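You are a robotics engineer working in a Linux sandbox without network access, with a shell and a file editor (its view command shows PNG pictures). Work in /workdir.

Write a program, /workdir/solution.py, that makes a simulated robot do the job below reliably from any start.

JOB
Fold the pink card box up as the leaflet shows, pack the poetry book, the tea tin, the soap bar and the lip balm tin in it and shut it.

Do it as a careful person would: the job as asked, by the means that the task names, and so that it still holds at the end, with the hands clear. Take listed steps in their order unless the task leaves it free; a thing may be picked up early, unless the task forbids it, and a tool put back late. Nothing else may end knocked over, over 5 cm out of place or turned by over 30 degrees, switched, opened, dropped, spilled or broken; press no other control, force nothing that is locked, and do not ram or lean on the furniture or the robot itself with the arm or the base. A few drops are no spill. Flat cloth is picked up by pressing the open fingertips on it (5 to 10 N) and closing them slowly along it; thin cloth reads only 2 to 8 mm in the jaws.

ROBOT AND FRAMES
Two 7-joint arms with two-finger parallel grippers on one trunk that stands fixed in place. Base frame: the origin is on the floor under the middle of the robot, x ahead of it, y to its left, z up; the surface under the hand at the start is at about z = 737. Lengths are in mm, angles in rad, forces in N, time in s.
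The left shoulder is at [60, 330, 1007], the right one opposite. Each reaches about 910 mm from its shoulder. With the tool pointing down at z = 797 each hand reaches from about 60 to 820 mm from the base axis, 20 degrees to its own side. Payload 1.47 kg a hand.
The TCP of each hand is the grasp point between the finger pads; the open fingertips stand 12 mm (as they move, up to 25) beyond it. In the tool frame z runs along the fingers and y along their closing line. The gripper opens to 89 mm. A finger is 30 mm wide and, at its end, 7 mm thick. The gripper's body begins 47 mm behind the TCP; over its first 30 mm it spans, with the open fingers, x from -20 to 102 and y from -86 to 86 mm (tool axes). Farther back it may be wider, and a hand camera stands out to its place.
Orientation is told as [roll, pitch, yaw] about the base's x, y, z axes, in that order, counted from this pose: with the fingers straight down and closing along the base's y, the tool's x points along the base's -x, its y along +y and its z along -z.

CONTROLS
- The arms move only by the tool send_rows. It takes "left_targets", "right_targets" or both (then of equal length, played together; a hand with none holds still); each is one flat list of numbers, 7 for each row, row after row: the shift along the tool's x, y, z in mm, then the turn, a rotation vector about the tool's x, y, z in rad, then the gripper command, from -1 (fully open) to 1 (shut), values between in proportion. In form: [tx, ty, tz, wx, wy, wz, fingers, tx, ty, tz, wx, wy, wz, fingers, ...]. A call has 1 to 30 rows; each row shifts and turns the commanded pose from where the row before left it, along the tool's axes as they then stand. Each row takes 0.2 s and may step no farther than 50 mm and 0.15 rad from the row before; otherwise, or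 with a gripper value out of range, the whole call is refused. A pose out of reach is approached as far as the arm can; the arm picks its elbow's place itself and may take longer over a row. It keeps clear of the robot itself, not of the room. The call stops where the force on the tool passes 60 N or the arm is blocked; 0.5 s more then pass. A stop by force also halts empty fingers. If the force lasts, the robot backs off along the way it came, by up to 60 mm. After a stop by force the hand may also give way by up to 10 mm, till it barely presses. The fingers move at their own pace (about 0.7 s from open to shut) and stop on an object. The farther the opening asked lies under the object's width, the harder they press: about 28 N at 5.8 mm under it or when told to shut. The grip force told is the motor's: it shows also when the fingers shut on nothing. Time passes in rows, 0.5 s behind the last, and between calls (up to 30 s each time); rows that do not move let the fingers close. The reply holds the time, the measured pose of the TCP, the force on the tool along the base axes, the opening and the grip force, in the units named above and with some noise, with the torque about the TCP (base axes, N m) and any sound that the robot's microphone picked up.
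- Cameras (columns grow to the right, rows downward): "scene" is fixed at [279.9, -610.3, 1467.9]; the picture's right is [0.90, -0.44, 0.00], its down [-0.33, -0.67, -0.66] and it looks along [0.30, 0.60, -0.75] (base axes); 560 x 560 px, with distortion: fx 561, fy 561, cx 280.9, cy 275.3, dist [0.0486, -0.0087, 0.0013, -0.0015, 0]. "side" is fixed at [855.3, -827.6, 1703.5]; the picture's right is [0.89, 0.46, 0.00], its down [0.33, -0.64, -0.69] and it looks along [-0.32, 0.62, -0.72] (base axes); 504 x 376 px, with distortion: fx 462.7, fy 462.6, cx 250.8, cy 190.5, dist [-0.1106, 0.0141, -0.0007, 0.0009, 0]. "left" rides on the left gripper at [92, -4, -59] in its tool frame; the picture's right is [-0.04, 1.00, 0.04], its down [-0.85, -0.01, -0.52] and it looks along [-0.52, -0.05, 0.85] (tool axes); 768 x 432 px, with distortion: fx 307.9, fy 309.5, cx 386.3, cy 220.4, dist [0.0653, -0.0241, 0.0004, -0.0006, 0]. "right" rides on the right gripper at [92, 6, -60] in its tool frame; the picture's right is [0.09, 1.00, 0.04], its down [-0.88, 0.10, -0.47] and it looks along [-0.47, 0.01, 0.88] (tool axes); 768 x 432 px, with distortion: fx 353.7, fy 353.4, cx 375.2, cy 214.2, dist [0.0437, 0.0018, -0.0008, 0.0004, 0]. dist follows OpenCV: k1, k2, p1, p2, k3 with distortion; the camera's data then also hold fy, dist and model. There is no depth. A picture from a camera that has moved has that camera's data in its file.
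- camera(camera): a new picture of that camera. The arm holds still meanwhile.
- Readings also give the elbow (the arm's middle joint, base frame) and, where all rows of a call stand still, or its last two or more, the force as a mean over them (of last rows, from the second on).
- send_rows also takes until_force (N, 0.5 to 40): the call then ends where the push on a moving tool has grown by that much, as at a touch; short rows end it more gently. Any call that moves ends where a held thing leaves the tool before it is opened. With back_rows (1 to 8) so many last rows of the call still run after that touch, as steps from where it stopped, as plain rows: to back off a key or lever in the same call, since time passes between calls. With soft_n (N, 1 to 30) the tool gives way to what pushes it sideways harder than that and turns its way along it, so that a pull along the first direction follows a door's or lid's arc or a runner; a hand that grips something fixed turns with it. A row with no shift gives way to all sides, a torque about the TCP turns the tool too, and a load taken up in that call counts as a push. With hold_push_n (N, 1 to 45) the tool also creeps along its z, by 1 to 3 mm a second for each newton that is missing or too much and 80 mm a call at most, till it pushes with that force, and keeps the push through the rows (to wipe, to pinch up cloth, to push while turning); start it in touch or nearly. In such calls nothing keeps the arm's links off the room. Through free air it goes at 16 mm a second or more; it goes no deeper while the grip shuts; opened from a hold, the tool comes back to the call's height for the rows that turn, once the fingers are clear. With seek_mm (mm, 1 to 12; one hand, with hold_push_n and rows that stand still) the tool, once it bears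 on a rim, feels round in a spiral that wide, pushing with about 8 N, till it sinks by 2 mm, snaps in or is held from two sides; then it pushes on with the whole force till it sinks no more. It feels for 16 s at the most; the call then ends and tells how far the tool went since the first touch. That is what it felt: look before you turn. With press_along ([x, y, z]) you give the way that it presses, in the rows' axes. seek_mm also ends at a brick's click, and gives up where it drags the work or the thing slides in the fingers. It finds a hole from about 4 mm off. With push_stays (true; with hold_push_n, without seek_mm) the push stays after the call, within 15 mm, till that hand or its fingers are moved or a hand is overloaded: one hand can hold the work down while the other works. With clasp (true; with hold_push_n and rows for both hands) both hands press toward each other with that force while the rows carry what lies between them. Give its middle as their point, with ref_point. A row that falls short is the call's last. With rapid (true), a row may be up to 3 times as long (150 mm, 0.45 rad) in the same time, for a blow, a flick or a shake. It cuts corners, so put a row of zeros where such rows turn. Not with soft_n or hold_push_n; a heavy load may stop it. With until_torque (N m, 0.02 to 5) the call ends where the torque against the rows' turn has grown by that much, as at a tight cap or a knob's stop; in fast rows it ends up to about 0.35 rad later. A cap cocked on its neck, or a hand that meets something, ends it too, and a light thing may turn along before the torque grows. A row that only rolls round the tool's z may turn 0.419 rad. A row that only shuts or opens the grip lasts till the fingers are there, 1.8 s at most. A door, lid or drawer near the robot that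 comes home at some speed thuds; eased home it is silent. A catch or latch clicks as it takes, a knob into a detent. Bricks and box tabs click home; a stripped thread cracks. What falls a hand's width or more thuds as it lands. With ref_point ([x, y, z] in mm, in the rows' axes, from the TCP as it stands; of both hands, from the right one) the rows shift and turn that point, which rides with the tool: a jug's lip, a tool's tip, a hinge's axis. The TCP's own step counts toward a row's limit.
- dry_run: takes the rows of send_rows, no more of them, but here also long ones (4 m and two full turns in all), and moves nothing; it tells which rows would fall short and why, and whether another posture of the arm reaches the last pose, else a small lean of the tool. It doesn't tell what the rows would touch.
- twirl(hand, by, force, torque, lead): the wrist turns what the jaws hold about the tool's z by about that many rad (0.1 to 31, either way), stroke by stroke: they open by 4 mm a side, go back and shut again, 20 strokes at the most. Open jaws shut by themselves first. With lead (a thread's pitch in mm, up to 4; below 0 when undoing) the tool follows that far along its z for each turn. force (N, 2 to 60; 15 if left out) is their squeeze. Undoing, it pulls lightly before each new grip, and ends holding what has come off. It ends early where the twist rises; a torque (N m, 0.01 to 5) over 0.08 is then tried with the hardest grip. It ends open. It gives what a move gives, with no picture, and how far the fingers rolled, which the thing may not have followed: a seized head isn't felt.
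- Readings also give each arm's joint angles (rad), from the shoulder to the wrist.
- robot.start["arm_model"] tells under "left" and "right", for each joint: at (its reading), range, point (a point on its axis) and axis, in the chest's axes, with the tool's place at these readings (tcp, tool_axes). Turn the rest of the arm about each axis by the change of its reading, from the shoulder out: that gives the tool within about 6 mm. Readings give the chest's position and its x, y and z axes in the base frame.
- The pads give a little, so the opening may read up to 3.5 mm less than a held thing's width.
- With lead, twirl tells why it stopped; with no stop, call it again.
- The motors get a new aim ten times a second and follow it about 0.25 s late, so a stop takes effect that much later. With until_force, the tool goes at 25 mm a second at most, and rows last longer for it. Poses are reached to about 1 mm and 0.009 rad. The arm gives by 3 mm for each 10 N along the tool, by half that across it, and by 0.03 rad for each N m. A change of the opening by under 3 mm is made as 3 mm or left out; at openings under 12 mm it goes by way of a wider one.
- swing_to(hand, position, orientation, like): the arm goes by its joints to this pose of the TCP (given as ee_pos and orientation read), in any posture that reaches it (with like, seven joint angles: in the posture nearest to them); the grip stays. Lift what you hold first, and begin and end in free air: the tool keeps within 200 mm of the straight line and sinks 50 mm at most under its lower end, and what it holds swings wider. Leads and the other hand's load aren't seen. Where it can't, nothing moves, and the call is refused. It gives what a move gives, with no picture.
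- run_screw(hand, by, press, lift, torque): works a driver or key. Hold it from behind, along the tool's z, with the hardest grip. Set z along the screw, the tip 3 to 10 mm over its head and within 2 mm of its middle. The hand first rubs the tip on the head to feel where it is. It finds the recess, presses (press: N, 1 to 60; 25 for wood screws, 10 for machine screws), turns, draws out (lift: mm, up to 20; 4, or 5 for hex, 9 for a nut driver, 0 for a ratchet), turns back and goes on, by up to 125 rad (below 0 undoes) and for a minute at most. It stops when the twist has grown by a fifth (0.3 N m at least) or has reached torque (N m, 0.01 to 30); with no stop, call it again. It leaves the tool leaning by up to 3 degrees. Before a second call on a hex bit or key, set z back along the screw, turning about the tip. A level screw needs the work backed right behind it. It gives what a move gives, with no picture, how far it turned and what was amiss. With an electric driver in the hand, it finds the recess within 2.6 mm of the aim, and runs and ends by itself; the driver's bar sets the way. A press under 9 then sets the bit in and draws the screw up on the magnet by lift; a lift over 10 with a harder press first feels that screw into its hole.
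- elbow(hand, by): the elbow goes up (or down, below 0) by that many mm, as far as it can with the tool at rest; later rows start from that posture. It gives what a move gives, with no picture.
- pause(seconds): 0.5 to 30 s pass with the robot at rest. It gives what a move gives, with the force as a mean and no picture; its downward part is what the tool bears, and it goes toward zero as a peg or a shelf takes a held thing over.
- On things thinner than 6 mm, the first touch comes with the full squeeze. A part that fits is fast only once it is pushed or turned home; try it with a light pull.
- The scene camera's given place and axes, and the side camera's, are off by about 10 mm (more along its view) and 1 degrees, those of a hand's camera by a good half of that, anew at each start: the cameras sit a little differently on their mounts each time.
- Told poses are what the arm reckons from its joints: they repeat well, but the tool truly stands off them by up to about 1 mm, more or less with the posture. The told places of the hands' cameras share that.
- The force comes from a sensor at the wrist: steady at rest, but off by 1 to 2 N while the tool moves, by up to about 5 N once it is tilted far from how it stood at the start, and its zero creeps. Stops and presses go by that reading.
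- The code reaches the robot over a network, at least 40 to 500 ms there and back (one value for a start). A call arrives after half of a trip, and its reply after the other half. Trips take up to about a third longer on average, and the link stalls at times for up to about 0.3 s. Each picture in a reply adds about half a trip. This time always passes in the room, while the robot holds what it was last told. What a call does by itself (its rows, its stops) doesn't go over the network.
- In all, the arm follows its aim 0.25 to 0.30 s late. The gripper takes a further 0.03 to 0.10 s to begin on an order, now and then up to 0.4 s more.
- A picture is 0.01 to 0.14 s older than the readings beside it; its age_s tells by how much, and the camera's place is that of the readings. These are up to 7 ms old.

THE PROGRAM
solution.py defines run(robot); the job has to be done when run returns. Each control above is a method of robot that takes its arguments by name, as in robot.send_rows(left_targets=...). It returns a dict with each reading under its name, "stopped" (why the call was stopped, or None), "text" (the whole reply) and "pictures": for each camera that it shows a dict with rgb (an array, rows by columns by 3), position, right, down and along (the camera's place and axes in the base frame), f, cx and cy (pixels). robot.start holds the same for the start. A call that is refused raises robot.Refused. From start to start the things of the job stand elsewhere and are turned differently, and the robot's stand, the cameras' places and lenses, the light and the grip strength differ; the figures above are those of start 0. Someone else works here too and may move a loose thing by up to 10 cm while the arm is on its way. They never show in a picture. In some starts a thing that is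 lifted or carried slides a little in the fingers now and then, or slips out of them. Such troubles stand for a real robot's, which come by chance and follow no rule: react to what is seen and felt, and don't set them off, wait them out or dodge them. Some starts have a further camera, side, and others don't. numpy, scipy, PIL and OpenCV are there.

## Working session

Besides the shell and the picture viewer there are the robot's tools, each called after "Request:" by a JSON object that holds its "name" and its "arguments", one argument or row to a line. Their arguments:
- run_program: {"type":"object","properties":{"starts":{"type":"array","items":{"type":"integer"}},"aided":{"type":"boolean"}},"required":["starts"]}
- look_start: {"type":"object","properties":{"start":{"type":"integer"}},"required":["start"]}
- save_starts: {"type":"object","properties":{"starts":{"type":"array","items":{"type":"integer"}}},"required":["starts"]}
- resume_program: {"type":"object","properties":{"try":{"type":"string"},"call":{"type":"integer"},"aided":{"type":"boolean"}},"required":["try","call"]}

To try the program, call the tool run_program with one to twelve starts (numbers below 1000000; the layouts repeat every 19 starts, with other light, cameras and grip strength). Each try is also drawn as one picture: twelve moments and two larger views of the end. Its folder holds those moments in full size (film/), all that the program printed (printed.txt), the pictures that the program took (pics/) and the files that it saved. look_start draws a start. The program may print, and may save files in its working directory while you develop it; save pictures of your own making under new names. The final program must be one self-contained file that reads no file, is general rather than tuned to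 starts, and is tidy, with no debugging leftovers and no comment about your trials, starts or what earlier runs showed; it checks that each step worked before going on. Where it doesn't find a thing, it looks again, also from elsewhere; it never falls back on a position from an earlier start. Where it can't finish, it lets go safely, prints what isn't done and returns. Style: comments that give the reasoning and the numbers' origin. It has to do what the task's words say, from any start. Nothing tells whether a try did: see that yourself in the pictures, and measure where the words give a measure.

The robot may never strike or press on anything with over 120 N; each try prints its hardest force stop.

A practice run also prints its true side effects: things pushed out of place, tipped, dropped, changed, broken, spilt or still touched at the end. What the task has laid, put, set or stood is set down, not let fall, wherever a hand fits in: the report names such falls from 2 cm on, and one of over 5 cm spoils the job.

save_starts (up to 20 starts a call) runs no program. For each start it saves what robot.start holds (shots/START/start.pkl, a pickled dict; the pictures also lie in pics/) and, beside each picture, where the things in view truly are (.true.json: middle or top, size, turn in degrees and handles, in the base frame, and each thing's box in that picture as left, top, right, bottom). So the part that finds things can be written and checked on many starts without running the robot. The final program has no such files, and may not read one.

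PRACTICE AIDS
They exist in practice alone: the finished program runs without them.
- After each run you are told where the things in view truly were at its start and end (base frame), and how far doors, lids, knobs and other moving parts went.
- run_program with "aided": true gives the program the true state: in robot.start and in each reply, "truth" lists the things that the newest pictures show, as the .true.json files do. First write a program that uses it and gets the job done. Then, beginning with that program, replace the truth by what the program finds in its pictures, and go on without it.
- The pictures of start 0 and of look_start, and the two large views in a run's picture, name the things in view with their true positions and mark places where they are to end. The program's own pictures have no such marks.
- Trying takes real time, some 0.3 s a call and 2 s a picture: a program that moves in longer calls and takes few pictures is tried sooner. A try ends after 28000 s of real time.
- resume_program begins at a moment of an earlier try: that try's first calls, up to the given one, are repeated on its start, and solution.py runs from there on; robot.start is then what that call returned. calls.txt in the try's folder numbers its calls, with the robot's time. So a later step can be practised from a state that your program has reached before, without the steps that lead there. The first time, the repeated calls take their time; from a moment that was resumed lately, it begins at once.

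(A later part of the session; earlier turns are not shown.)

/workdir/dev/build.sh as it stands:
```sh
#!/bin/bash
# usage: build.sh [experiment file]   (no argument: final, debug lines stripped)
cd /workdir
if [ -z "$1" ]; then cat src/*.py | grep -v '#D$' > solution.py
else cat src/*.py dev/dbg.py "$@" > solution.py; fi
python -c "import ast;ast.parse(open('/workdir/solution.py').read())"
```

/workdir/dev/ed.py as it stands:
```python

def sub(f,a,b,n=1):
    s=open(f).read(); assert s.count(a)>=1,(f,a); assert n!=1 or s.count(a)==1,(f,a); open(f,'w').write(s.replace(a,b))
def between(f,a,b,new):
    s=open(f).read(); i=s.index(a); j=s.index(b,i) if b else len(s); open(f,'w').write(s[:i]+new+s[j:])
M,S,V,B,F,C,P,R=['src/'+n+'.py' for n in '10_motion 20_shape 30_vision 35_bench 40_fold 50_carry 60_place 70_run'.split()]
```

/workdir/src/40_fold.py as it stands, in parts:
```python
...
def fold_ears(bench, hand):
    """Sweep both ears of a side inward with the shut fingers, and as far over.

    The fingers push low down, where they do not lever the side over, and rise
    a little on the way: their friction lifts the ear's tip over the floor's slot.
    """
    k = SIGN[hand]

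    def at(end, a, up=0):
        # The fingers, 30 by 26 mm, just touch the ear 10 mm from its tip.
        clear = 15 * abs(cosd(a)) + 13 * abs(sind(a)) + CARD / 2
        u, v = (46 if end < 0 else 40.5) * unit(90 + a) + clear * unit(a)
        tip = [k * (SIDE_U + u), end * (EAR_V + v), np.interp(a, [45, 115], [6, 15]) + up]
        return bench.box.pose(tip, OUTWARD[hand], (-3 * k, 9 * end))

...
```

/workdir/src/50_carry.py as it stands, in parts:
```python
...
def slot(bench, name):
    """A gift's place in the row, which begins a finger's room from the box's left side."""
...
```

Request:
{"name": "resume_program", "arguments": {
  "try": "044_start1045",
  "call": 74,
  "aided": true
}}

```text
start 1045: the program ran to its end; ended at 192 s after 18 calls; force stops 0; side effects: reader box is still touched; reader box left front ear is still touched; picture: runs/047_start1045/film.png
truly, at the start (base frame, mm): pink card box middle [551.0, -74.0, 739.0], turned -82.0 degrees; poetry book middle [671.0, 244.0, 745.0], turned -51.0 degrees; pink card box inside top [553.0, -73.0, 740.0], turned -82.0 degrees; tea tin middle [458.0, -300.0, 747.0], turned -13.0 degrees; soap bar middle [406.0, 211.0, 746.0], turned 9.0 degrees; lip balm tin middle [625.0, -289.0, 746.0], turned 123.0 degrees; pink card box right front ear middle [493.0, -212.0, 739.0], turned to -0.0 degrees (shut 90.0, open 0.0); pink card box right side middle [570.0, -200.0, 739.0], turned to 0.0 degrees (shut 90.0, open 0.0); pink card box inner wall middle [427.0, -92.0, 739.0], turned to -0.0 degrees (shut 90.0, open 0.0); pink card box wall top middle [451.0, -89.0, 739.0], turned to -0.0 degrees (shut 90.0, open 0.0); pink card box front wall middle [476.0, -85.0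, 739.0], turned to -0.0 degrees (shut 90.0, open 0.0); small bulb middle [564.0, -475.0, 763.0], turned -106.0 degrees; pink card box left front ear middle [455.0, 41.0, 739.0], turned to -0.0 degrees (shut 90.0, open 0.0); pink card box right back ear middle [644.0, -189.0, 739.0], turned to 0.0 degrees (shut 90.0, open 0.0); pink card box left side middle [532.0, 53.0, 739.0], turned to 0.0 degrees (shut 90.0, open 0.0); battery middle [608.0, -488.0, 756.0], turned -106.0 degrees
truly, at the end (base frame, mm): pink card box middle [403.0, -33.0, 739.0], turned -91.0 degrees; poetry book middle [671.0, 244.0, 745.0], turned -51.0 degrees; pink card box inside top [404.0, -33.0, 740.0], turned -91.0 degrees; tea tin middle [458.0, -300.0, 747.0], turned -13.0 degrees; soap bar middle [406.0, 211.0, 746.0], turned 9.0 degrees; lip balm tin middle [625.0, -289.0, 746.0], turned 123.0 degrees; pink card box left front ear middle [378.0, 64.0, 762.0], turned to 151.8 degrees (shut 90.0, open 0.0); pink card box left side middle [405.0, 76.0, 760.0], turned to 83.1 degrees (shut 90.0, open 0.0); pink card box right side middle [401.0, -140.0, 761.0], turned to 88.4 degrees (shut 90.0, open 0.0); pink card box back wall middle [478.0, -34.0, 739.0], turned to 0.0 degrees (shut 90.0, open 0.0); pink card box right back ear middle [474.0, -151.0, 760.0], turned to -22.6 degrees (shut 90.0, open 0.0); pink card box front wall middle [327.0, -32.0, 739.0], turned to -0.0 degrees (shut 90.0, open 0.0); pink card box left back ear middle [478.0, 84.0, 759.0], turned to -23.7 degrees (shut 90.0, open 0.0); pink card box wall top middle [302.0, -31.0, 739.0], turned to -0.0 degrees (shut 90.0, open 0.0); pink card box right front ear middle [325.0, -149.0, 760.0], turned to -22.6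 degrees (shut 90.0, open 0.0); pink card box inner wall middle [278.0, -31.0, 739.0], turned to -0.0 degrees (shut 90.0, open 0.0)
truly, parts that move: pink card box right front ear turns from 90 (shut) to 0 (open) degrees: -0 at the start, -22.6 to -0 on the way, -22.6 at the end; pink card box right side turns from 90 (shut) to 0 (open) degrees: 0 at the start, 0 to 88.4 on the way, 88.4 at the end; pink card box inner wall turns from 90 (shut) to 0 (open) degrees: -0 at the start, -0 to -0 on the way, -0 at the end; pink card box wall top turns from 90 (shut) to 0 (open) degrees: -0 at the start, -0 to -0 on the way, -0 at the end; pink card box front wall turns from 90 (shut) to 0 (open) degrees: -0 at the start, -0 to -0 on the way, -0 at the end; pink card box left front ear turns from 90 (shut) to 0 (open) degrees: -0 at the start, -23.7 to 151.9 on the way, 151.8 at the end; pink card box right back ear turns from 90 (shut) to 0 (open) degrees: 0 at the start, -22.6 to 0 on the way, -22.6 at the end; pink card box left side turns from 90 (shut) to 0 (open) degrees: 0 at the start, 0 to 89.1 on the way, 83.1 at the end
```

```bash
cd /workdir && cut -c1-70 runs/047*/log.txt
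```

```text
[6] press r tip[42. 11. 6.5] F[-0.6 -0.5 26.1] w0.0 LS=89 RBE=-23 RFE=
[7] seen v01 1.00 err[0.4 0.4] -0.3
[11] 52 LS88.1 E46.6 l tip[-83. -95.9 6.9] F[ 0. -0.5 0. ] w0.0 LFE=47
[12] 67 LS88.1 E62.6 l tip[-71.4 -86.7 8.2] F[ 0. -0.8 -0.6] w0.0 LFE=
[13] 82 LS87.2 E79.3 l tip[-62.2 -73.6 10.5] F[ 0.3 -0.8 -0.6] w0.0 LF
[14] 97 LS86.2 E93.0 l tip[-57.6 -61.3 12.8] F[ 0.3 -1. -0.6] w0.0 LFE
[15] 112 LS85.5 E105.0 l tip[-56. -51. 14.9] F[ 0.5 -0.8 -0.4] w0.0 LF
[16] 128 LS85.4 E118.4 l tip[-56.8 -39.2 15.1] F[ 0.4 -0.9 -0.4] w0.0 
[17] 143 LS84.4 E133.7 l tip[-60.5 -27.1 14.6] F[ 0.6 -0.9 -0.2] w0.0 
[18] 158 LS83.2 E151.9 l tip[-70. -15.2 15. ] F[ 0.9 -0.6 -0.2] w0.0 L
```

```bash
cd /workdir && python - <<'EOF'
exec(open('/workdir/dev/ed.py').read())
sub(F,"[6, 15])","[6, 11])")
sub(F,"""    The fingers push low down, where they do not lever the side over, and rise
    a little on the way: their friction lifts the ear's tip over the floor's slot.
""","""    The hand leans back and pushes low down: higher up it would lever the side
    inward, and the ear's tip would dip into the slot in the floor.
""")
EOF
dev/build.sh dev/none.py
```

```text
(no output)
```

Request:
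{"name": "run_program", "arguments": {
  "starts": [1051,1052,1053,1054,1055,1056,1057],
  "aided": true
}}

```text
start 1051: the program ran to its end; ended at 840 s after 408 calls; force stops 0; side effects: none; picture: runs/048_start1051/film.png
truly, at the start (base frame, mm): pink card box middle [529.0, -1.0, 733.0], turned 101.0 degrees; poetry book middle [481.0, -230.0, 740.0], turned -77.0 degrees; pink card box inside top [527.0, -1.0, 734.0], turned 101.0 degrees; tea tin middle [648.0, 235.0, 741.0], turned -51.0 degrees; soap bar middle [513.0, 287.0, 741.0], turned -55.0 degrees; lip balm tin middle [572.0, -203.0, 740.0], turned -77.0 degrees; pink card box left lid wing middle [405.0, -144.0, 733.0], turned to 0.0 degrees (shut 90.0, open 0.0); pink card box left back ear middle [479.0, -141.0, 733.0], turned to 0.0 degrees (shut 90.0, open 0.0); pink card box right back ear middle [431.0, 111.0, 733.0], turned to 0.0 degrees (shut 90.0, open 0.0); pink card box right side middle [505.0, 125.0, 733.0], turned to 0.0 degrees (shut 90.0, open 0.0); pink card box left side middle [553.0, -127.0, 733.0], turned to 0.0 degrees (shut 90.0, open 0.0); pink card box right lid wing middle [361.0, 86.0, 733.0], turned to 0.0 degrees (shut 90.0, open 0.0); pink card box lid middle [385.0, -29.0, 733.0], turned to -0.0 degrees (shut 90.0, open 0.0); pink card box back wall middle [454.0, -15.0, 733.0], turned to -0.0 degrees (shut 90.0, open 0.0); pink card box lid flap middle [320.0, -41.0, 733.0], turned to 0.0 degrees (shut 90.0, open 0.0); pink card box right front ear middle [581.0, 140.0, 733.0], turned to -0.0 degrees (shut 90.0, open 0.0)
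truly, at the end (base frame, mm): pink card box middle [405.0, 30.0, 733.0], turned -89.0 degrees; poetry book middle [414.0, 6.0, 743.0], turned -89.0 degrees; pink card box inside top [407.0, 30.0, 734.0], turned -89.0 degrees; tea tin middle [413.0, 54.0, 744.0], turned -88.0 degrees; soap bar middle [407.0, 98.0, 744.0], turned 91.0 degrees; lip balm tin middle [409.0, -40.0, 743.0], turned 7.0 degrees; pink card box right lid wing middle [411.0, -71.0, 761.0], turned to 92.9 degrees (shut 90.0, open 0.0); pink card box left lid wing middle [408.0, 131.0, 761.0], turned to 91.8 degrees (shut 90.0, open 0.0); pink card box right side middle [407.0, -77.0, 755.0], turned to 89.5 degrees (shut 90.0, open 0.0); pink card box left side middle [403.0, 136.0, 755.0], turned to 90.0 degrees (shut 90.0, open 0.0); pink card box right back ear middle [457.0, -52.0, 755.0], turned to 89.3 degrees (shut 90.0, open 0.0); pink card box left back ear middle [454.0, 113.0, 754.0], turned to 89.3 degrees (shut 90.0, open 0.0); pink card box right front ear middle [355.0, -51.0, 755.0], turned to 89.5 degrees (shut 90.0, open 0.0); pink card box left front ear middle [353.0, 108.0, 754.0], turned to 89.5 degrees (shut 90.0, open 0.0); pink card box lid middle [412.0, 30.0, 776.0], turned to 92.9 degrees (shut 90.0, open 0.0); pink card box wall top middle [354.0, 29.0, 776.0], turned to 90.1 degrees (shut 90.0, open 0.0)
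truly, parts that move: pink card box left lid wing turns from 90 (shut) to 0 (open) degrees: 0 at the start, 0 to 156 on the way, 91.8 at the end; pink card box left back ear turns from 90 (shut) to 0 (open) degrees: 0 at the start, -55.3 to 151.3 on the way, 89.3 at the end; pink card box right back ear turns from 90 (shut) to 0 (open) degrees: 0 at the start, -47.3 to 152.2 on the way, 89.3 at the end; pink card box right side turns from 90 (shut) to 0 (open) degrees: 0 at the start, 0 to 151.3 on the way, 89.5 at the end; pink card box left side turns from 90 (shut) to 0 (open) degrees: 0 at the start, 0 to 153.5 on the way, 90 at the end; pink card box right lid wing turns from 90 (shut) to 0 (open) degrees: 0 at the start, 0 to 157.9 on the way, 92.9 at the end; pink card box lid turns from 90 (shut) to 0 (open) degrees: -0 at the start, -0 to 92.9 on the way, 92.9 at the end; pink card box back wall turns from 90 (shut) to 0 (open) degrees: -0 at the start, -0.1 to 90.6 on the way, 87 at the end
The box is folded, packed and shut.

start 1052: the program ran to its end; ended at 163 s after 67 calls; force stops 0; side effects: none; picture: runs/048_start1052/film.png
truly, at the start (base frame, mm): pink card box middle [507.0, -36.0, 742.0], turned 161.0 degrees; poetry book middle [445.0, -321.0, 749.0], turned 70.0 degrees; pink card box inside top [506.0, -38.0, 743.0], turned 161.0 degrees; tea tin middle [482.0, 175.0, 750.0], turned -41.0 degrees; soap bar middle [388.0, 292.0, 748.0], turned 3.0 degrees; lip balm tin middle [302.0, -151.0, 749.0], turned -167.0 degrees; pink card box lid middle [459.0, -175.0, 742.0], turned to -0.0 degrees (shut 90.0, open 0.0); pink card box lid flap middle [438.0, -237.0, 742.0], turned to 0.0 degrees (shut 90.0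, open 0.0); pink card box right lid wing middle [347.0, -139.0, 742.0], turned to 0.0 degrees (shut 90.0, open 0.0); pink card box back wall middle [482.0, -108.0, 742.0], turned to -0.0 degrees (shut 90.0, open 0.0); pink card box right back ear middle [361.0, -66.0, 742.0], turned to 0.0 degrees (shut 90.0, open 0.0); pink card box left lid wing middle [569.0, -215.0, 742.0], turned to 0.0 degrees (shut 90.0, open 0.0); pink card box left back ear middle [603.0, -149.0, 742.0], turned to 0.0 degrees (shut 90.0, open 0.0); pink card box right front ear middle [411.0, 79.0, 742.0], turned to -0.0 degrees (shut 90.0, open 0.0); pink card box right side middle [385.0, 5.0, 742.0], turned to 0.0 degrees (shut 90.0, open 0.0); pink card box inner wall middle [547.0, 82.0, 742.0], turned to -0.0 degrees (shut 90.0, open 0.0)
truly, at the end (base frame, mm): pink card box middle [426.0, -18.0, 742.0], turned -136.0 degrees; poetry book middle [445.0, -321.0, 749.0], turned 70.0 degrees; pink card box inside top [427.0, -19.0, 743.0], turned -136.0 degrees; tea tin middle [497.0, 209.0, 750.0], turned -41.0 degrees; soap bar middle [388.0, 292.0, 748.0], turned 3.0 degrees; lip balm tin middle [314.0, -274.0, 749.0], turned -167.0 degrees; pink card box right lid wing middle [445.0, -206.0, 742.0], turned to -0.0 degrees (shut 90.0, open 0.0); pink card box right back ear middle [386.0, -161.0, 742.0], turned to 0.0 degrees (shut 90.0, open 0.0); pink card box left back ear middle [570.0, 18.0, 742.0], turned to 0.0 degrees (shut 90.0, open 0.0); pink card box left lid wing middle [613.0, -43.0, 742.0], turned to 0.0 degrees (shut 90.0, open 0.0); pink card box right side middle [334.0, -107.0, 742.0], turned to 0.0 degrees (shut 90.0, open 0.0); pink card box lid middle [528.0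, -123.0, 742.0], turned to 0.0 degrees (shut 90.0, open 0.0); pink card box back wall middle [479.0, -72.0, 742.0], turned to -0.0 degrees (shut 90.0, open 0.0); leaflet middle [799.0, -13.0, 873.0], turned -95.0 degrees; pink card box left side middle [518.0, 72.0, 742.0], turned to -0.0 degrees (shut 90.0, open 0.0); pink card box lid flap middle [574.0, -170.0, 742.0], turned to 0.0 degrees (shut 90.0, open 0.0)
truly, parts that move: pink card box lid turns from 90 (shut) to 0 (open) degrees: -0 at the start, -0 to -0 on the way, 0 at the end; pink card box lid flap turns from 90 (shut) to 0 (open) degrees: 0 at the start, 0 to 0 on the way, 0 at the end; pink card box right lid wing turns from 90 (shut) to 0 (open) degrees: 0 at the start, 0 to 0 on the way, -0 at the end; pink card box back wall turns from 90 (shut) to 0 (open) degrees: -0 at the start, -0 to -0 on the way, -0 at the end; pink card box right back ear turns from 90 (shut) to 0 (open) degrees: 0 at the start, 0 to 0 on the way, 0 at the end; pink card box left lid wing turns from 90 (shut) to 0 (open) degrees: 0 at the start, 0 to 0 on the way, 0 at the end; pink card box left back ear turns from 90 (shut) to 0 (open) degrees: 0 at the start, 0 to 0 on the way, 0 at the end; pink card box right front ear turns from 90 (shut) to 0 (open) degrees: -0 at the start, -0 to -0 on the way, -0 at the end
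Gave up, as a hand does not reach its place. Not done: fold the right side up, fold the left side up, fold the left ears in, fold the right ears in, fold the front wall up, roll the inner wall in, fold the back wall up, fold the left wing, fold the right wing, fold the flap, set the box on its floor, pack the soap bar, pack the tea tin, pack the poetry book, pack the lip balm tin, shut the lid

start 1053: the program ran to its end; ended at 1019 s after 508 calls; force stops 0; side effects: none; picture: runs/048_start1053/film.png
truly, at the start (base frame, mm): pink card box middle [544.0, -5.0, 741.0], turned -43.0 degrees; poetry book middle [354.0, 166.0, 749.0], turned -162.0 degrees; pink card box inside top [545.0, -3.0, 743.0], turned -43.0 degrees; tea tin middle [757.0, -145.0, 749.0], turned -76.0 degrees; soap bar middle [622.0, -219.0, 748.0], turned -66.0 degrees; lip balm tin middle [450.0, 206.0, 749.0], turned -107.0 degrees; pink card box inner wall middle [460.0, -97.0, 741.0], turned to -0.0 degrees (shut 90.0, open 0.0); pink card box left back ear middle [501.0, 137.0, 741.0], turned to 0.0 degrees (shut 90.0, open 0.0); pink card box left side middle [450.0, 82.0, 741.0], turned to 0.0 degrees (shut 90.0, open 0.0); pink card box wall top middle [476.0, -79.0, 741.0], turned to -0.0 degrees (shut 90.0, open 0.0); pink card box left lid wing middle [558.0, 184.0, 741.0], turned to 0.0 degrees (shut 90.0, open 0.0); pink card box front wall middle [493.0, -60.0, 741.0], turned to -0.0 degrees (shut 90.0, open 0.0); pink card box right front ear middle [586.0, -148.0, 741.0], turned to -0.0 degrees (shut 90.0, open 0.0); pink card box left front ear middle [397.0, 25.0, 741.0], turned to -0.0 degrees (shut 90.0, open 0.0); pink card box back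 wall middle [596.0, 51.0, 741.0], turned to -0.0 degrees (shut 90.0, open 0.0); pink card box right side middle [639.0, -91.0, 741.0], turned to 0.0 degrees (shut 90.0, open 0.0)
truly, at the end (base frame, mm): pink card box middle [425.0, 51.0, 741.0], turned -86.0 degrees; poetry book middle [485.0, 296.0, 749.0], turned -162.0 degrees; pink card box inside top [427.0, 51.0, 743.0], turned -86.0 degrees; tea tin middle [757.0, -145.0, 749.0], turned -76.0 degrees; soap bar middle [423.0, 119.0, 751.0], turned 94.0 degrees; lip balm tin middle [499.0, -175.0, 749.0], turned -107.0 degrees; pink card box left lid wing middle [529.0, 160.0, 818.0], turned to 92.1 degrees (shut 90.0, open 0.0); pink card box lid flap middle [576.0, 62.0, 855.0], turned to 59.6 degrees (shut 90.0, open 0.0); pink card box right lid wing middle [544.0, -42.0, 818.0], turned to 93.8 degrees (shut 90.0, open 0.0); pink card box lid middle [545.0, 60.0, 805.0], turned to -0.0 degrees (shut 90.0, open 0.0); pink card box left back ear middle [471.0, 136.0, 762.0], turned to 86.6 degrees (shut 90.0, open 0.0); pink card box left side middle [417.0, 157.0, 763.0], turned to 90.4 degrees (shut 90.0, open 0.0); pink card box left front ear middle [368.0, 126.0, 762.0], turned to 89.6 degrees (shut 90.0, open 0.0); pink card box wall top middle [374.0, 47.0, 784.0], turned to 93.6 degrees (shut 90.0, open 0.0); pink card box right side middle [433.0, -56.0, 763.0], turned to 89.6 degrees (shut 90.0, open 0.0); pink card box back wall middle [494.0, 56.0, 756.0], turned to 43.7 degrees (shut 90.0, open 0.0)
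truly, parts that move: pink card box inner wall turns from 90 (shut) to 0 (open) degrees: -0 at the start, -2.5 to 108.9 on the way, 85.4 at the end; pink card box left back ear turns from 90 (shut) to 0 (open) degrees: 0 at the start, -56.6 to 152.2 on the way, 86.6 at the end; pink card box left side turns from 90 (shut) to 0 (open) degrees: 0 at the start, 0 to 153.9 on the way, 90.4 at the end; pink card box wall top turns from 90 (shut) to 0 (open) degrees: -0 at the start, -0 to 93.7 on the way, 93.6 at the end; pink card box left lid wing turns from 90 (shut) to 0 (open) degrees: 0 at the start, 0 to 156.4 on the way, 92.1 at the end; pink card box front wall turns from 90 (shut) to 0 (open) degrees: -0 at the start, -0 to 91.1 on the way, 89.3 at the end; pink card box right front ear turns from 90 (shut) to 0 (open) degrees: -0 at the start, -47.5 to 152.4 on the way, 89.5 at the end; pink card box left front ear turns from 90 (shut) to 0 (open) degrees: -0 at the start, -56.6 to 153.8 on the way, 89.6 at the end
Gave up, as the tea tin does not get into the box. Not done: pack the tea tin, pack the poetry book, pack the lip balm tin, shut the lid

start 1054: the program ran to its end; ended at 1043 s after 452 calls; force stops 0; side effects: reader box hangs over the edge; picture: runs/048_start1054/film.png
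truly, at the start (base frame, mm): pink card box middle [478.0, 36.0, 751.0], turned -98.0 degrees; poetry book middle [620.0, -207.0, 757.0], turned -53.0 degrees; pink card box inside top [479.0, 36.0, 752.0], turned -98.0 degrees; tea tin middle [326.0, 286.0, 759.0], turned -152.0 degrees; soap bar middle [502.0, 250.0, 758.0], turned -95.0 degrees; lip balm tin middle [502.0, -308.0, 759.0], turned -51.0 degrees; pink card box right front ear middle [383.0, -81.0, 751.0], turned to -0.0 degrees (shut 90.0, open 0.0); pink card box right side middle [461.0, -91.0, 751.0], turned to 0.0 degrees (shut 90.0, open 0.0); pink card box left front ear middle [418.0, 173.0, 751.0], turned to -0.0 degrees (shut 90.0, open 0.0); pink card box left side middle [495.0, 163.0, 751.0], turned to 0.0 degrees (shut 90.0, open 0.0); pink card box front wall middle [403.0, 46.0, 751.0], turned to -0.0 degrees (shut 90.0, open 0.0); pink card box wall top middle [378.0, 49.0, 751.0], turned to -0.0 degrees (shut 90.0, open 0.0); pink card box right back ear middle [535.0, -101.0, 751.0], turned to 0.0 degrees (shut 90.0, open 0.0); pink card box inner wall middle [354.0, 53.0, 751.0], turned to -0.0 degrees (shut 90.0, open 0.0); pink card box left back ear middle [569.0, 152.0, 751.0], turned to 0.0 degrees (shut 90.0, open 0.0); pink card box back wall middle [553.0, 26.0, 751.0], turned to -0.0 degrees (shut 90.0, open 0.0)
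truly, at the end (base frame, mm): pink card box middle [298.0, 22.0, 751.0], turned -73.0 degrees; poetry book middle [288.0, 5.0, 760.0], turned 108.0 degrees; pink card box inside top [300.0, 23.0, 752.0], turned -73.0 degrees; tea tin middle [274.0, 46.0, 762.0], turned 107.0 degrees; soap bar middle [284.0, 90.0, 761.0], turned 107.0 degrees; lip balm tin middle [289.0, -39.0, 762.0], turned 52.0 degrees; pink card box left lid wing middle [345.0, 142.0, 836.0], turned to 93.2 degrees (shut 90.0, open 0.0); pink card box right lid wing middle [404.0, -50.0, 836.0], turned to 96.1 degrees (shut 90.0, open 0.0); pink card box lid flap middle [388.0, 50.0, 890.0], turned to 58.4 degrees (shut 90.0, open 0.0); pink card box right side middle [329.0, -79.0, 773.0], turned to 90.7 degrees (shut 90.0, open 0.0); pink card box left side middle [267.0, 124.0, 773.0], turned to 90.0 degrees (shut 90.0, open 0.0); pink card box left back ear middle [324.0, 116.0, 772.0], turned to 86.8 degrees (shut 90.0, open 0.0); pink card box right back ear middle [371.0, -41.0, 772.0], turned to 88.1 degrees (shut 90.0, open 0.0); pink card box lid middle [388.0, 50.0, 831.0], turned to 29.3 degrees (shut 90.0, open 0.0); pink card box right front ear middle [273.0, -68.0, 772.0], turned to 89.6 degrees (shut 90.0, open 0.0); pink card box left front ear middle [226.0, 83.0, 772.0], turned to 89.5 degrees (shut 90.0, open 0.0)
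truly, parts that move: pink card box right front ear turns from 90 (shut) to 0 (open) degrees: -0 at the start, -56.7 to 162.1 on the way, 89.6 at the end; pink card box right side turns from 90 (shut) to 0 (open) degrees: 0 at the start, 0 to 154 on the way, 90.7 at the end; pink card box left front ear turns from 90 (shut) to 0 (open) degrees: -0 at the start, -45.7 to 153.3 on the way, 89.5 at the end; pink card box left side turns from 90 (shut) to 0 (open) degrees: 0 at the start, 0 to 150.8 on the way, 90 at the end; pink card box front wall turns from 90 (shut) to 0 (open) degrees: -0 at the start, -0 to 90.7 on the way, 89.3 at the end; pink card box wall top turns from 90 (shut) to 0 (open) degrees: -0 at the start, -0 to 98.9 on the way, 93.9 at the end; pink card box right back ear turns from 90 (shut) to 0 (open) degrees: 0 at the start, -56.7 to 154.9 on the way, 88.1 at the end; pink card box inner wall turns from 90 (shut) to 0 (open) degrees: -0 at the start, -1.1 to 106.3 on the way, 85.1 at the end
Gave up, as the card is not where the hand presses. Not done: shut the lid

start 1055: the program ran to its end; ended at 920 s after 432 calls; force stops 0; side effects: none; picture: runs/048_start1055/film.png
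truly, at the start (base frame, mm): pink card box middle [476.0, 27.0, 748.0], turned -80.0 degrees; poetry book middle [620.0, -189.0, 755.0], turned -19.0 degrees; pink card box inside top [477.0, 27.0, 749.0], turned -80.0 degrees; tea tin middle [485.0, -224.0, 755.0], turned -85.0 degrees; soap bar middle [416.0, 203.0, 755.0], turned -104.0 degrees; lip balm tin middle [603.0, 267.0, 755.0], turned -87.0 degrees; pink card box left side middle [453.0, 153.0, 748.0], turned to 0.0 degrees (shut 90.0, open 0.0); pink card box left back ear middle [527.0, 166.0, 748.0], turned to 0.0 degrees (shut 90.0, open 0.0); pink card box right front ear middle [421.0, -113.0, 748.0], turned to -0.0 degrees (shut 90.0, open 0.0); pink card box left front ear middle [377.0, 139.0, 748.0], turned to -0.0 degrees (shut 90.0, open 0.0); pink card box right side middle [498.0, -99.0, 748.0], turned to 0.0 degrees (shut 90.0, open 0.0); pink card box left lid wing middle [601.0, 168.0, 748.0], turned to 0.0 degrees (shut 90.0, open 0.0); pink card box right back ear middle [572.0, -86.0, 748.0], turned to 0.0 degrees (shut 90.0, open 0.0); pink card box front wall middle [401.0, 14.0, 748.0], turned to -0.0 degrees (shut 90.0, open 0.0); pink card box wall top middle [376.0, 9.0, 748.0], turned to -0.0 degrees (shut 90.0, open 0.0); pink card box inner wall middle [352.0, 5.0, 748.0], turned to -0.0 degrees (shut 90.0, open 0.0)
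truly, at the end (base frame, mm): pink card box middle [387.0, -17.0, 748.0], turned -89.0 degrees; poetry book middle [396.0, -44.0, 758.0], turned 92.0 degrees; pink card box inside top [388.0, -17.0, 749.0], turned -89.0 degrees; tea tin middle [396.0, 0.0, 758.0], turned 90.0 degrees; soap bar middle [388.0, 50.0, 758.0], turned 90.0 degrees; lip balm tin middle [389.0, -85.0, 758.0], turned -165.0 degrees; pink card box right lid wing middle [392.0, -118.0, 776.0], turned to 90.7 degrees (shut 90.0, open 0.0); pink card box left lid wing middle [390.0, 85.0, 776.0], turned to 92.3 degrees (shut 90.0, open 0.0); pink card box right side middle [388.0, -123.0, 769.0], turned to 90.5 degrees (shut 90.0, open 0.0); pink card box left side middle [385.0, 90.0, 769.0], turned to 90.0 degrees (shut 90.0, open 0.0); pink card box right back ear middle [438.0, -98.0, 769.0], turned to 89.4 degrees (shut 90.0, open 0.0); pink card box left back ear middle [437.0, 66.0, 769.0], turned to 89.3 degrees (shut 90.0, open 0.0); pink card box right front ear middle [336.0, -96.0, 769.0], turned to 89.6 degrees (shut 90.0, open 0.0); pink card box left front ear middle [335.0, 62.0, 769.0], turned to 89.5 degrees (shut 90.0, open 0.0); pink card box lid middle [394.0, -16.0, 791.0], turned to 92.0 degrees (shut 90.0, open 0.0); pink card box back wall middle [442.0, -16.0, 769.0], turned to 86.9 degrees (shut 90.0, open 0.0)
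truly, parts that move: pink card box left side turns from 90 (shut) to 0 (open) degrees: 0 at the start, 0 to 151.5 on the way, 90 at the end; pink card box left back ear turns from 90 (shut) to 0 (open) degrees: 0 at the start, -48.3 to 152.3 on the way, 89.3 at the end; pink card box right front ear turns from 90 (shut) to 0 (open) degrees: -0 at the start, -56.5 to 152 on the way, 89.6 at the end; pink card box left front ear turns from 90 (shut) to 0 (open) degrees: -0 at the start, -48.4 to 153.3 on the way, 89.5 at the end; pink card box right side turns from 90 (shut) to 0 (open) degrees: 0 at the start, 0 to 153.8 on the way, 90.5 at the end; pink card box left lid wing turns from 90 (shut) to 0 (open) degrees: 0 at the start, 0 to 156.6 on the way, 92.3 at the end; pink card box right back ear turns from 90 (shut) to 0 (open) degrees: 0 at the start, -56.5 to 151.2 on the way, 89.4 at the end; pink card box front wall turns from 90 (shut) to 0 (open) degrees: -0 at the start, -0 to 90.6 on the way, 89.3 at the end
The box is folded, packed and shut.

start 1056: the program ran to its end; ended at 819 s after 373 calls; force stops 0; side effects: none; picture: runs/048_start1056/film.png
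truly, at the start (base frame, mm): pink card box middle [459.0, 39.0, 740.0], turned -91.0 degrees; poetry book middle [505.0, -176.0, 747.0], turned 66.0 degrees; pink card box inside top [460.0, 39.0, 741.0], turned -91.0 degrees; tea tin middle [407.0, 315.0, 747.0], turned 174.0 degrees; soap bar middle [350.0, -180.0, 747.0], turned -43.0 degrees; lip balm tin middle [560.0, 272.0, 747.0], turned 173.0 degrees; pink card box right side middle [456.0, -89.0, 740.0], turned to 0.0 degrees (shut 90.0, open 0.0); pink card box right front ear middle [378.0, -88.0, 740.0], turned to -0.0 degrees (shut 90.0, open 0.0); pink card box right back ear middle [531.0, -91.0, 740.0], turned to 0.0 degrees (shut 90.0, open 0.0); pink card box right lid wing middle [605.0, -82.0, 740.0], turned to 0.0 degrees (shut 90.0, open 0.0); small bulb middle [457.0, -421.0, 765.0], turned -95.0 degrees; pink card box front wall middle [383.0, 40.0, 740.0], turned to -0.0 degrees (shut 90.0, open 0.0); pink card box wall top middle [358.0, 41.0, 740.0], turned to -0.0 degrees (shut 90.0, open 0.0); pink card box left front ear middle [384.0, 168.0, 740.0], turned to -0.0 degrees (shut 90.0, open 0.0); pink card box inner wall middle [334.0, 41.0, 740.0], turned to -0.0 degrees (shut 90.0, open 0.0); pink card box back wall middle [534.0, 37.0, 740.0], turned to -0.0 degrees (shut 90.0, open 0.0)
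truly, at the end (base frame, mm): pink card box middle [417.0, 49.0, 740.0], turned -87.0 degrees; poetry book middle [426.0, 26.0, 750.0], turned 93.0 degrees; pink card box inside top [418.0, 49.0, 741.0], turned -87.0 degrees; tea tin middle [423.0, 71.0, 750.0], turned 93.0 degrees; soap bar middle [419.0, 116.0, 750.0], turned 93.0 degrees; lip balm tin middle [423.0, -18.0, 750.0], turned 98.0 degrees; pink card box right lid wing middle [427.0, -52.0, 768.0], turned to 92.0 degrees (shut 90.0, open 0.0); pink card box left lid wing middle [416.0, 151.0, 768.0], turned to 90.5 degrees (shut 90.0, open 0.0); pink card box right side middle [422.0, -57.0, 761.0], turned to 89.8 degrees (shut 90.0, open 0.0); pink card box left side middle [411.0, 155.0, 761.0], turned to 89.9 degrees (shut 90.0, open 0.0); pink card box right back ear middle [472.0, -30.0, 761.0], turned to 89.3 degrees (shut 90.0, open 0.0); pink card box left back ear middle [463.0, 134.0, 761.0], turned to 89.3 degrees (shut 90.0, open 0.0); pink card box right front ear middle [370.0, -33.0, 761.0], turned to 89.5 degrees (shut 90.0, open 0.0); pink card box left front ear middle [362.0, 126.0, 761.0], turned to 89.5 degrees (shut 90.0, open 0.0); pink card box lid middle [424.0, 49.0, 784.0], turned to 92.0 degrees (shut 90.0, open 0.0); pink card box back wall middle [472.0, 52.0, 761.0], turned to 86.9 degrees (shut 90.0, open 0.0)
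truly, parts that move: pink card box right side turns from 90 (shut) to 0 (open) degrees: 0 at the start, 0 to 152.4 on the way, 89.8 at the end; pink card box right front ear turns from 90 (shut) to 0 (open) degrees: -0 at the start, -51.3 to 154 on the way, 89.5 at the end; pink card box right back ear turns from 90 (shut) to 0 (open) degrees: 0 at the start, -51.2 to 150.9 on the way, 89.3 at the end; pink card box right lid wing turns from 90 (shut) to 0 (open) degrees: 0 at the start, 0 to 156.7 on the way, 92 at the end; pink card box front wall turns from 90 (shut) to 0 (open) degrees: -0 at the start, -0 to 90.8 on the way, 89.3 at the end; pink card box wall top turns from 90 (shut) to 0 (open) degrees: -0 at the start, -0 to 96.8 on the way, 89.9 at the end; pink card box left front ear turns from 90 (shut) to 0 (open) degrees: -0 at the start, -55.9 to 152.8 on the way, 89.5 at the end; pink card box inner wall turns from 90 (shut) to 0 (open) degrees: -0 at the start, -0 to 109.2 on the way, 89.2 at the end
The box is folded, packed and shut.

start 1057: the program ran to its end; ended at 769 s after 360 calls; force stops 0; side effects: none; picture: runs/048_start1057/film.png
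truly, at the start (base frame, mm): pink card box middle [559.0, 35.0, 736.0], turned -40.0 degrees; poetry book middle [379.0, 172.0, 742.0], turned 151.0 degrees; pink card box inside top [560.0, 37.0, 737.0], turned -40.0 degrees; tea tin middle [723.0, -121.0, 744.0], turned -178.0 degrees; soap bar middle [447.0, 230.0, 744.0], turned 116.0 degrees; lip balm tin middle [809.0, -106.0, 743.0], turned -137.0 degrees; pink card box inner wall middle [478.0, -60.0, 736.0], turned to -0.0 degrees (shut 90.0, open 0.0); pink card box wall top middle [494.0, -42.0, 736.0], turned to -0.0 degrees (shut 90.0, open 0.0); pink card box front wall middle [510.0, -23.0, 736.0], turned to -0.0 degrees (shut 90.0, open 0.0); pink card box right front ear middle [606.0, -107.0, 736.0], turned to -0.0 degrees (shut 90.0, open 0.0); pink card box left side middle [461.0, 118.0, 736.0], turned to 0.0 degrees (shut 90.0, open 0.0); pink card box left back ear middle [509.0, 175.0, 736.0], turned to 0.0 degrees (shut 90.0, open 0.0); pink card box left front ear middle [411.0, 58.0, 736.0], turned to -0.0 degrees (shut 90.0, open 0.0); pink card box left lid wing middle [565.0, 225.0, 736.0], turned to 0.0 degrees (shut 90.0, open 0.0); pink card box right side middle [657.0, -47.0, 736.0], turned to 0.0 degrees (shut 90.0, open 0.0); pink card box back wall middle [607.0, 93.0, 736.0], turned to -0.0 degrees (shut 90.0, open 0.0)
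truly, at the end (base frame, mm): pink card box middle [428.0, 72.0, 774.0], turned -76.0 degrees; poetry book middle [595.0, 331.0, 742.0], turned 154.0 degrees; pink card box inside top [430.0, 72.0, 774.0], turned -76.0 degrees; tea tin middle [723.0, -121.0, 744.0], turned -178.0 degrees; soap bar middle [501.0, 340.0, 744.0], turned 115.0 degrees; lip balm tin middle [809.0, -106.0, 743.0], turned -137.0 degrees; pink card box right front ear middle [427.0, -10.0, 825.0], turned to 89.5 degrees (shut 90.0, open 0.0); pink card box left front ear middle [388.0, 143.0, 825.0], turned to 89.5 degrees (shut 90.0, open 0.0); pink card box right side middle [469.0, -28.0, 789.0], turned to 89.9 degrees (shut 90.0, open 0.0); pink card box left side middle [416.0, 179.0, 789.0], turned to 89.8 degrees (shut 90.0, open 0.0); pink card box wall top middle [422.0, 70.0, 840.0], turned to 93.8 degrees (shut 90.0, open 0.0); pink card box front wall middle [405.0, 66.0, 827.0], turned to 89.3 degrees (shut 90.0, open 0.0); pink card box inner wall middle [410.0, 67.0, 822.0], turned to 85.2 degrees (shut 90.0, open 0.0); pink card box right back ear middle [499.0, 5.0, 752.0], turned to 86.1 degrees (shut 90.0, open 0.0); pink card box left back ear middle [458.0, 164.0, 752.0], turned to 86.2 degrees (shut 90.0, open 0.0); pink card box left lid wing middle [532.0, 203.0, 751.0], turned to 92.7 degrees (shut 90.0, open 0.0)
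truly, parts that move: pink card box inner wall turns from 90 (shut) to 0 (open) degrees: -0 at the start, -0 to 108.4 on the way, 85.2 at the end; pink card box wall top turns from 90 (shut) to 0 (open) degrees: -0 at the start, -0 to 97.4 on the way, 93.8 at the end; pink card box front wall turns from 90 (shut) to 0 (open) degrees: -0 at the start, -0 to 91 on the way, 89.3 at the end; pink card box right front ear turns from 90 (shut) to 0 (open) degrees: -0 at the start, -50.6 to 151.3 on the way, 89.5 at the end; pink card box left side turns from 90 (shut) to 0 (open) degrees: 0 at the start, 0 to 152.6 on the way, 89.8 at the end; pink card box left back ear turns from 90 (shut) to 0 (open) degrees: 0 at the start, -52.2 to 152.7 on the way, 86.2 at the end; pink card box left front ear turns from 90 (shut) to 0 (open) degrees: -0 at the start, -52.3 to 154 on the way, 89.5 at the end; pink card box left lid wing turns from 90 (shut) to 0 (open) degrees: 0 at the start, 0 to 157.3 on the way, 92.7 at the end
Gave up, as a panel does not come up from the table. Not done: fold the flap, set the box on its floor, pack the soap bar, pack the tea tin, pack the poetry book, pack the lip balm tin, shut the lid
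```

```bash
cd /workdir && python dev/sum.py 048
```

```text
# 048_start1051 The box is folded, packed and shut.
== [73] 143s fold the left side up
   [89] POOR v12 0.69 err[1.3 1.2] -0.3 left back ear=-22/-28
== [160] 342s fold the front wall up
   [164] TEXT stopped in row 3 (left hand): the held thing left the tool
== [375] 768s shut the lid
   STATE BW=87 FW=89 IW=89 LBE=89 LFE=90 LLW=92 LS=90 L=93 LF=86 RBE=89 RFE=90 RLW=93 RS=90 WT=90
   elbows 0
# 048_start1052 e up, fold the left ears in, fold the right ears in, fold the front wall up, roll the inner wall in, fold the back wall up, fold the left wing, fold the right wing, fold the flap, set the box on its floor, pack the soap bar, pack the tea tin, pack the poetry book, pack the lip balm tin, shut the lid
   [53] TEXT left hand OOR: row 3 (row 3: the arm would meet the other arm; short by 24.0 mm and 0.0 rad)
   fly miss {'left': 61.8, 'right': 37.5}
   [56] TEXT left hand OOR: row 1 (row 1: the arm would meet the other arm; short by 23.0 mm and 0.0 rad)
   fly miss {'left': 54.6, 'right': 19.0}
   [58] TEXT left hand OOR: row 1 (row 1: the arm would meet the other arm; short by 9.0 mm and 0.0 rad)
   fly miss {'left': 36.2, 'right': 9.7}
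   [61] TEXT left hand OOR: row 1 (row 1: the arm would meet the other arm; short by 37.0 mm and 0.0 rad)
   fly miss {'left': 36.7}
   [64] TEXT left hand OOR: row 1 (row 1: the arm would meet the other arm; short by 35.0 mm and 0.0 rad)
   fly miss {'left': 34.6}
   [66] TEXT left hand OOR: row 1 (row 1: the arm would meet the other arm; short by 35.0 mm and 0.0 rad)
   fly miss {'left': 34.9}
   STATE BW=-0 FW=-0 IW=0 LBE=0 LFE=0 LLW=0 LS=-0 L=0 LF=0 RBE=0 RFE=-0 RLW=-0 RS=0 WT=0
   elbows 4.0
# 048_start1053 Gave up, as the tea tin does not get into the box. Not done: pack the tea tin, pack the poetry book, pack the lip balm tin, shut the lid
   pick lip balm tin left 349 0 [450.2 206.1]
   pick lip balm tin left 349 0 [389.6 225.2]
   pick lip balm tin left 343 0 [417. 261.]
   pick lip balm tin left 353 0 [417. 261.]
   pick lip balm tin left 347 0 [417. 261.]
   pick lip balm tin left 355 0 [417. 261.]
   pick lip balm tin left 352 0 [417. 261.]
   pick lip balm tin left 347 0 [417. 261.]
   pick lip balm tin left 345 0 [418.5 260.5]
== [269] 533s fold the front wall up
   WRONG ['front wall']
== [431] 892s pack the tea tin
   pick tea tin right 14 20 [ 757.5 -145.4]
   pick tea tin right 14 20 [ 757.5 -145.2]
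   pick tea tin right 14 20 [ 757.7 -145.4]
   pick tea tin right 14 20 [ 757.6 -145.3]
   pick tea tin right 14 20 [ 757.8 -145.1]
   pick tea tin right 14 20 [ 757.6 -145.1]
   pick tea tin right 14 20 [ 757.5 -145.3]
   STATE BW=44 FW=89 IW=85 LBE=87 LFE=90 LLW=92 LS=90 L=-0 LF=60 RBE=86 RFE=90 RLW=94 RS=90 WT=94
   elbows 3.0
# 048_start1054 Gave up, as the card is not where the hand presses. Not done: shut the lid
== [142] 337s fold the front wall up
   [146] TEXT stopped in row 3 (left hand): the held thing left the tool
   WRONG ['front wall']
== [330] 777s pack the poetry book
   [348] lowered 3.2 r tip[19. 4.4 9.9] F[0.9 0.4 0.7] w59.6 box[ 0.7 -0.2 3.3] -91 0
== [374] 862s shut the lid
   TROUBLE the card is not where the hand presses
   WRONG ['back wall', 'lid', 'flap']
   TROUBLE the card is not where the hand presses
   WRONG ['back wall', 'lid', 'flap']
   TROUBLE the card is not where the hand presses
   [452] seen v43 0.78 err[-0.9 0.5] -0.2 flap=21/58 back wall=14/49 lid=68/29
   WRONG ['back wall', 'lid', 'flap']
   STATE BW=49 FW=89 IW=85 LBE=87 LFE=90 LLW=93 LS=90 L=29 LF=58 RBE=88 RFE=90 RLW=96 RS=91 WT=94
   elbows 3.0
# 048_start1055 The box is folded, packed and shut.
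== [175] 366s fold the front wall up
   TWISTED right [2.59, 0.475, -2.14, 2.386, 0.457, 1.077, 1.724]
   TWISTED now right [0.089, -0.536, 0.007, 2.227, -0.002, 1.447, 0.105]
   [192] TEXT stopped in row 3 (right hand): the held thing left the tool
== [351] 758s pack the poetry book
   [367] seen v42 0.79 err[2. 2.3] 1.9 left wing=78/92
== [395] 841s shut the lid
   STATE BW=87 FW=89 IW=85 LBE=89 LFE=90 LLW=92 LS=90 L=92 LF=87 RBE=89 RFE=90 RLW=91 RS=90 WT=94
   elbows 4.0
# 048_start1056 The box is folded, packed and shut.
== [42] 85s fold the left side up
   [60] seen v06 0.78 err[0.1 1. ] 0.0 left back ear=-22/-28
== [143] 315s roll the inner wall in
   [157] ROCKED r tip[ 59.8 -53.3 8.9] F[-1.9 -2.8 0.5] w9.6 IW=109 WT=71 box[-0.4 -3. 1.7] -87 0
== [339] 738s shut the lid
   STATE BW=87 FW=89 IW=89 LBE=89 LFE=90 LLW=90 LS=90 L=92 LF=87 RBE=89 RFE=90 RLW=92 RS=90 WT=90
   elbows 0
# 048_start1057 Gave up, as a panel does not come up from the table. Not done: fold the flap, set the box on its floor, pack the soap bar, pack the tea tin, pack the poetry book, pack the lip balm tin, shut the lid
   [25] TEXT stopped in row 9 (left hand): the held thing left the tool
   [27] LOST l tip[-240.9 200.4 61.2] F[-0.1 0.1 0.1] w0.0 box[ 0.9 -0.8 1.3] -40 0
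   pick soap bar left 26 0 [446.4 230.7]
   [48] TEXT stopped in row 5 (left hand): the held thing left the tool
   fly miss {'left': 171.6}
   [50] LOST l tip[-160.1 250.2 58.6] F[-0.2 -0.1 0.1] w0.0 box[ 0.9 -0.8 1.3] -40 0
   pick poetry book left 331 0 [380.8 172.1]
   pick poetry book left 334 0 [418.1 199.2]
== [284] 605s fold the flap
   TROUBLE a panel does not come up from the table
   WRONG ['flap']
   WRONG ['flap']
   TROUBLE a panel does not come up from the table
   WRONG ['flap']
   STATE BW=45 FW=89 IW=85 LBE=86 LFE=90 LLW=93 LS=90 L=-0 LF=0 RBE=86 RFE=90 RLW=93 RS=90 WT=94
   elbows 1.0
```

```bash
cd /workdir && grep -v TEXT runs/048_start1052/log.txt | sed -n '1,200p' | grep -E 'goal|way|holds|slid|elbow|TWIST' | cut -c1-200; echo; echo 1053; grep -v -E 'elbow|TEXT' runs/048_start1053/log.txt | sed -n '1,26p' | cut -c1-170; sed -n '/pack the tea/,$p' runs/048_start1053/log.txt | head -12 | cut -c1-200
```

```text
goal [412.  -50.  740.3] -94 right
way [(array([507.3, -36.2]), 161), (array([467.3, -13.3]), 161), (array([412., -50.]), -94), (array([412., -50.]), -94)] 0
  [14] elbow right -133 z1241 j[ 0.4 -0.8 -0.5  2.5 -0.3  1.4  1.7] 44.1
  [15] elbow right -72 z1258 j[ 0.1 -0.7 -0.3  2.5 -0.2  1.4  1.5] 45.6
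holds {'left': Hold(notch=(137.5, 109, 25), side=1, heading=180), 'right': Hold(notch=(137.5, 109, 25), side=-1, heading=180)}
[49] slide l tip[137.7 110.5 -0.1] F[2.5 1. 4.8] w0.0 r tip[-138.7 109.5 0. ] F[-1.9 1.3 3.1] w0.0 box[-1.1 0.4 1.7] 161 0
[51] slid l tip[ 44.6 186.3 0. ] F[3.4 0.4 5. ] w0.0 r tip[-76.9 -61.1 0. ] F[-1.9 3.3 5.8] w0.0 box[81.8 8.2 1.7] -136 0
  [53] elbow left -146 z1119 j[ 1.7  1.1 -1.3  1.3  1.1  1.4  1.3] 141.8
  [54] elbow left -61 z1195 j[ 1.4  0.7 -0.5  1.4  0.4  1.1  1.6] 143.7
  [58] elbow left -132 z1144 j[ 1.7  1.  -1.2  1.3  0.9  1.4  1.3] 150.0
  [59] elbow left -132 z1144 j[ 1.7  1.  -1.2  1.3  0.9  1.4  1.3] 151.4
  [61] elbow left -133 z1144 j[ 1.7  1.  -1.2  1.3  0.9  1.4  1.3] 154.1
  [62] elbow left -66 z1199 j[ 1.4  0.7 -0.6  1.4  0.4  1.2  1.6] 155.8

1053
survey 1.0
[12] seen v01 1.00 err[0.4 0. ] -0.1
goal [418.   50.  739.9] -86 left
way [(array([545.3,  -4.2]), -43), (array([431.5,  22.1]), -43), (array([418.,  50.]), -86), (array([418.,  50.]), -86)] 0
pick poetry book left 377 0 [357.2 167.2]
  fly miss {'right': 1.7}
[19] gift poetry book h0 v02 [-254.9 -2.8] 61 [56.6 41.2] true[-256. -4.1 9.1] 61 [56.0, 37.0] 0
[22] gripped 56.6 l tip[-254.9 -3.1 4.6] F[-0.1 0.1 -0.3] w55.6 box[-0.4 -0. 1.1] -43 0
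park poetry book [486. 297.] -2.573593128807147
[25] lowered 0.7 l tip[-247.1 181.5 4.5] F[-0.1 0.2 0.3] w55.6 box[-0.4 -0. 1.1] -43 0
pick lip balm tin left 340 0 [451.2 206. ]
[32] gift lip balm tin h0 v03 [-212.3 90.6] 17 [38.7 37.9] true[-212.4 90.3 9.1] -64 [38.0, 38.0] 0
  fly miss {'left': 1.7}
[37] gripped 38.7 l tip[-211.7 90.5 4.2] F[-0.2 0.5 -0.2] w0.0 box[-0.4 -0. 1.1] -43 0
pick lip balm tin left 349 0 [450.2 206.1]
[43] gift lip balm tin h0 v04 [-269.9 63.6] -88 [38.8 37.7] true[-270.1 64.5 9.1] -64 [38.0, 38.0] 0
pick lip balm tin left 349 0 [389.6 225.2]
[48] gift lip balm tin h0 v05 [-270.3 63.7] 26 [38.4 38.1] true[-270.1 64.5 9.1] -64 [38.0, 38.0] 0
[51] gripped 38.4 l tip[-269.5 63.9 5. ] F[-0.2 -0.1 0.2] w37.1 box[-0.4 -0. 1.1] -43 0
park lip balm tin [417. 261.] -17.34136662812134
  fly miss {'left': 2.0}
[56] lowered 1.2 l tip[-273.1 108.2 5.1] F[ 0.1 -0.4 0.1] w37.1 box[-0.4 -0. 1.1] -43 0
pick lip balm tin left 343 0 [417. 261.]
[63] gift lip balm tin h0 v06 [-273.7 107.8] 20 [38.7 37.7] true[-273.3 107.8 9.1] -64 [38.0, 38.0] 0
[66] gripped 38.7 l tip[-274.7 107.9 4.8] F[-0.1 -0.2 0.3] w37.4 box[-0.4 -0. 1.1] -43 0
park lip balm tin [417. 261.] -17.34136662812134
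== [431] 892s pack the tea tin
pick tea tin right 18 20 [ 757.7 -145.2]
  fly miss {'right': 2.0}
[438] gift tea tin h0 v42 true[220.7 315.1 9.1] 10 [62.0, 38.0] 0
pick tea tin right 14 20 [ 757.5 -145.4]
[446] gift tea tin h0 v43 true[220.7 315.1 9.1] 10 [62.0, 38.0] 0
pick tea tin right 14 20 [ 757.5 -145.2]
  fly miss {'left': 1.7}
[456] gift tea tin h0 v44 true[220.7 315.1 9.1] 10 [62.0, 38.0] 0
pick tea tin right 14 20 [ 757.7 -145.4]
[464] gift tea tin h0 v45 true[220.7 315.1 9.1] 10 [62.0, 38.0] 0
  fly miss {'right': 1.7}
```

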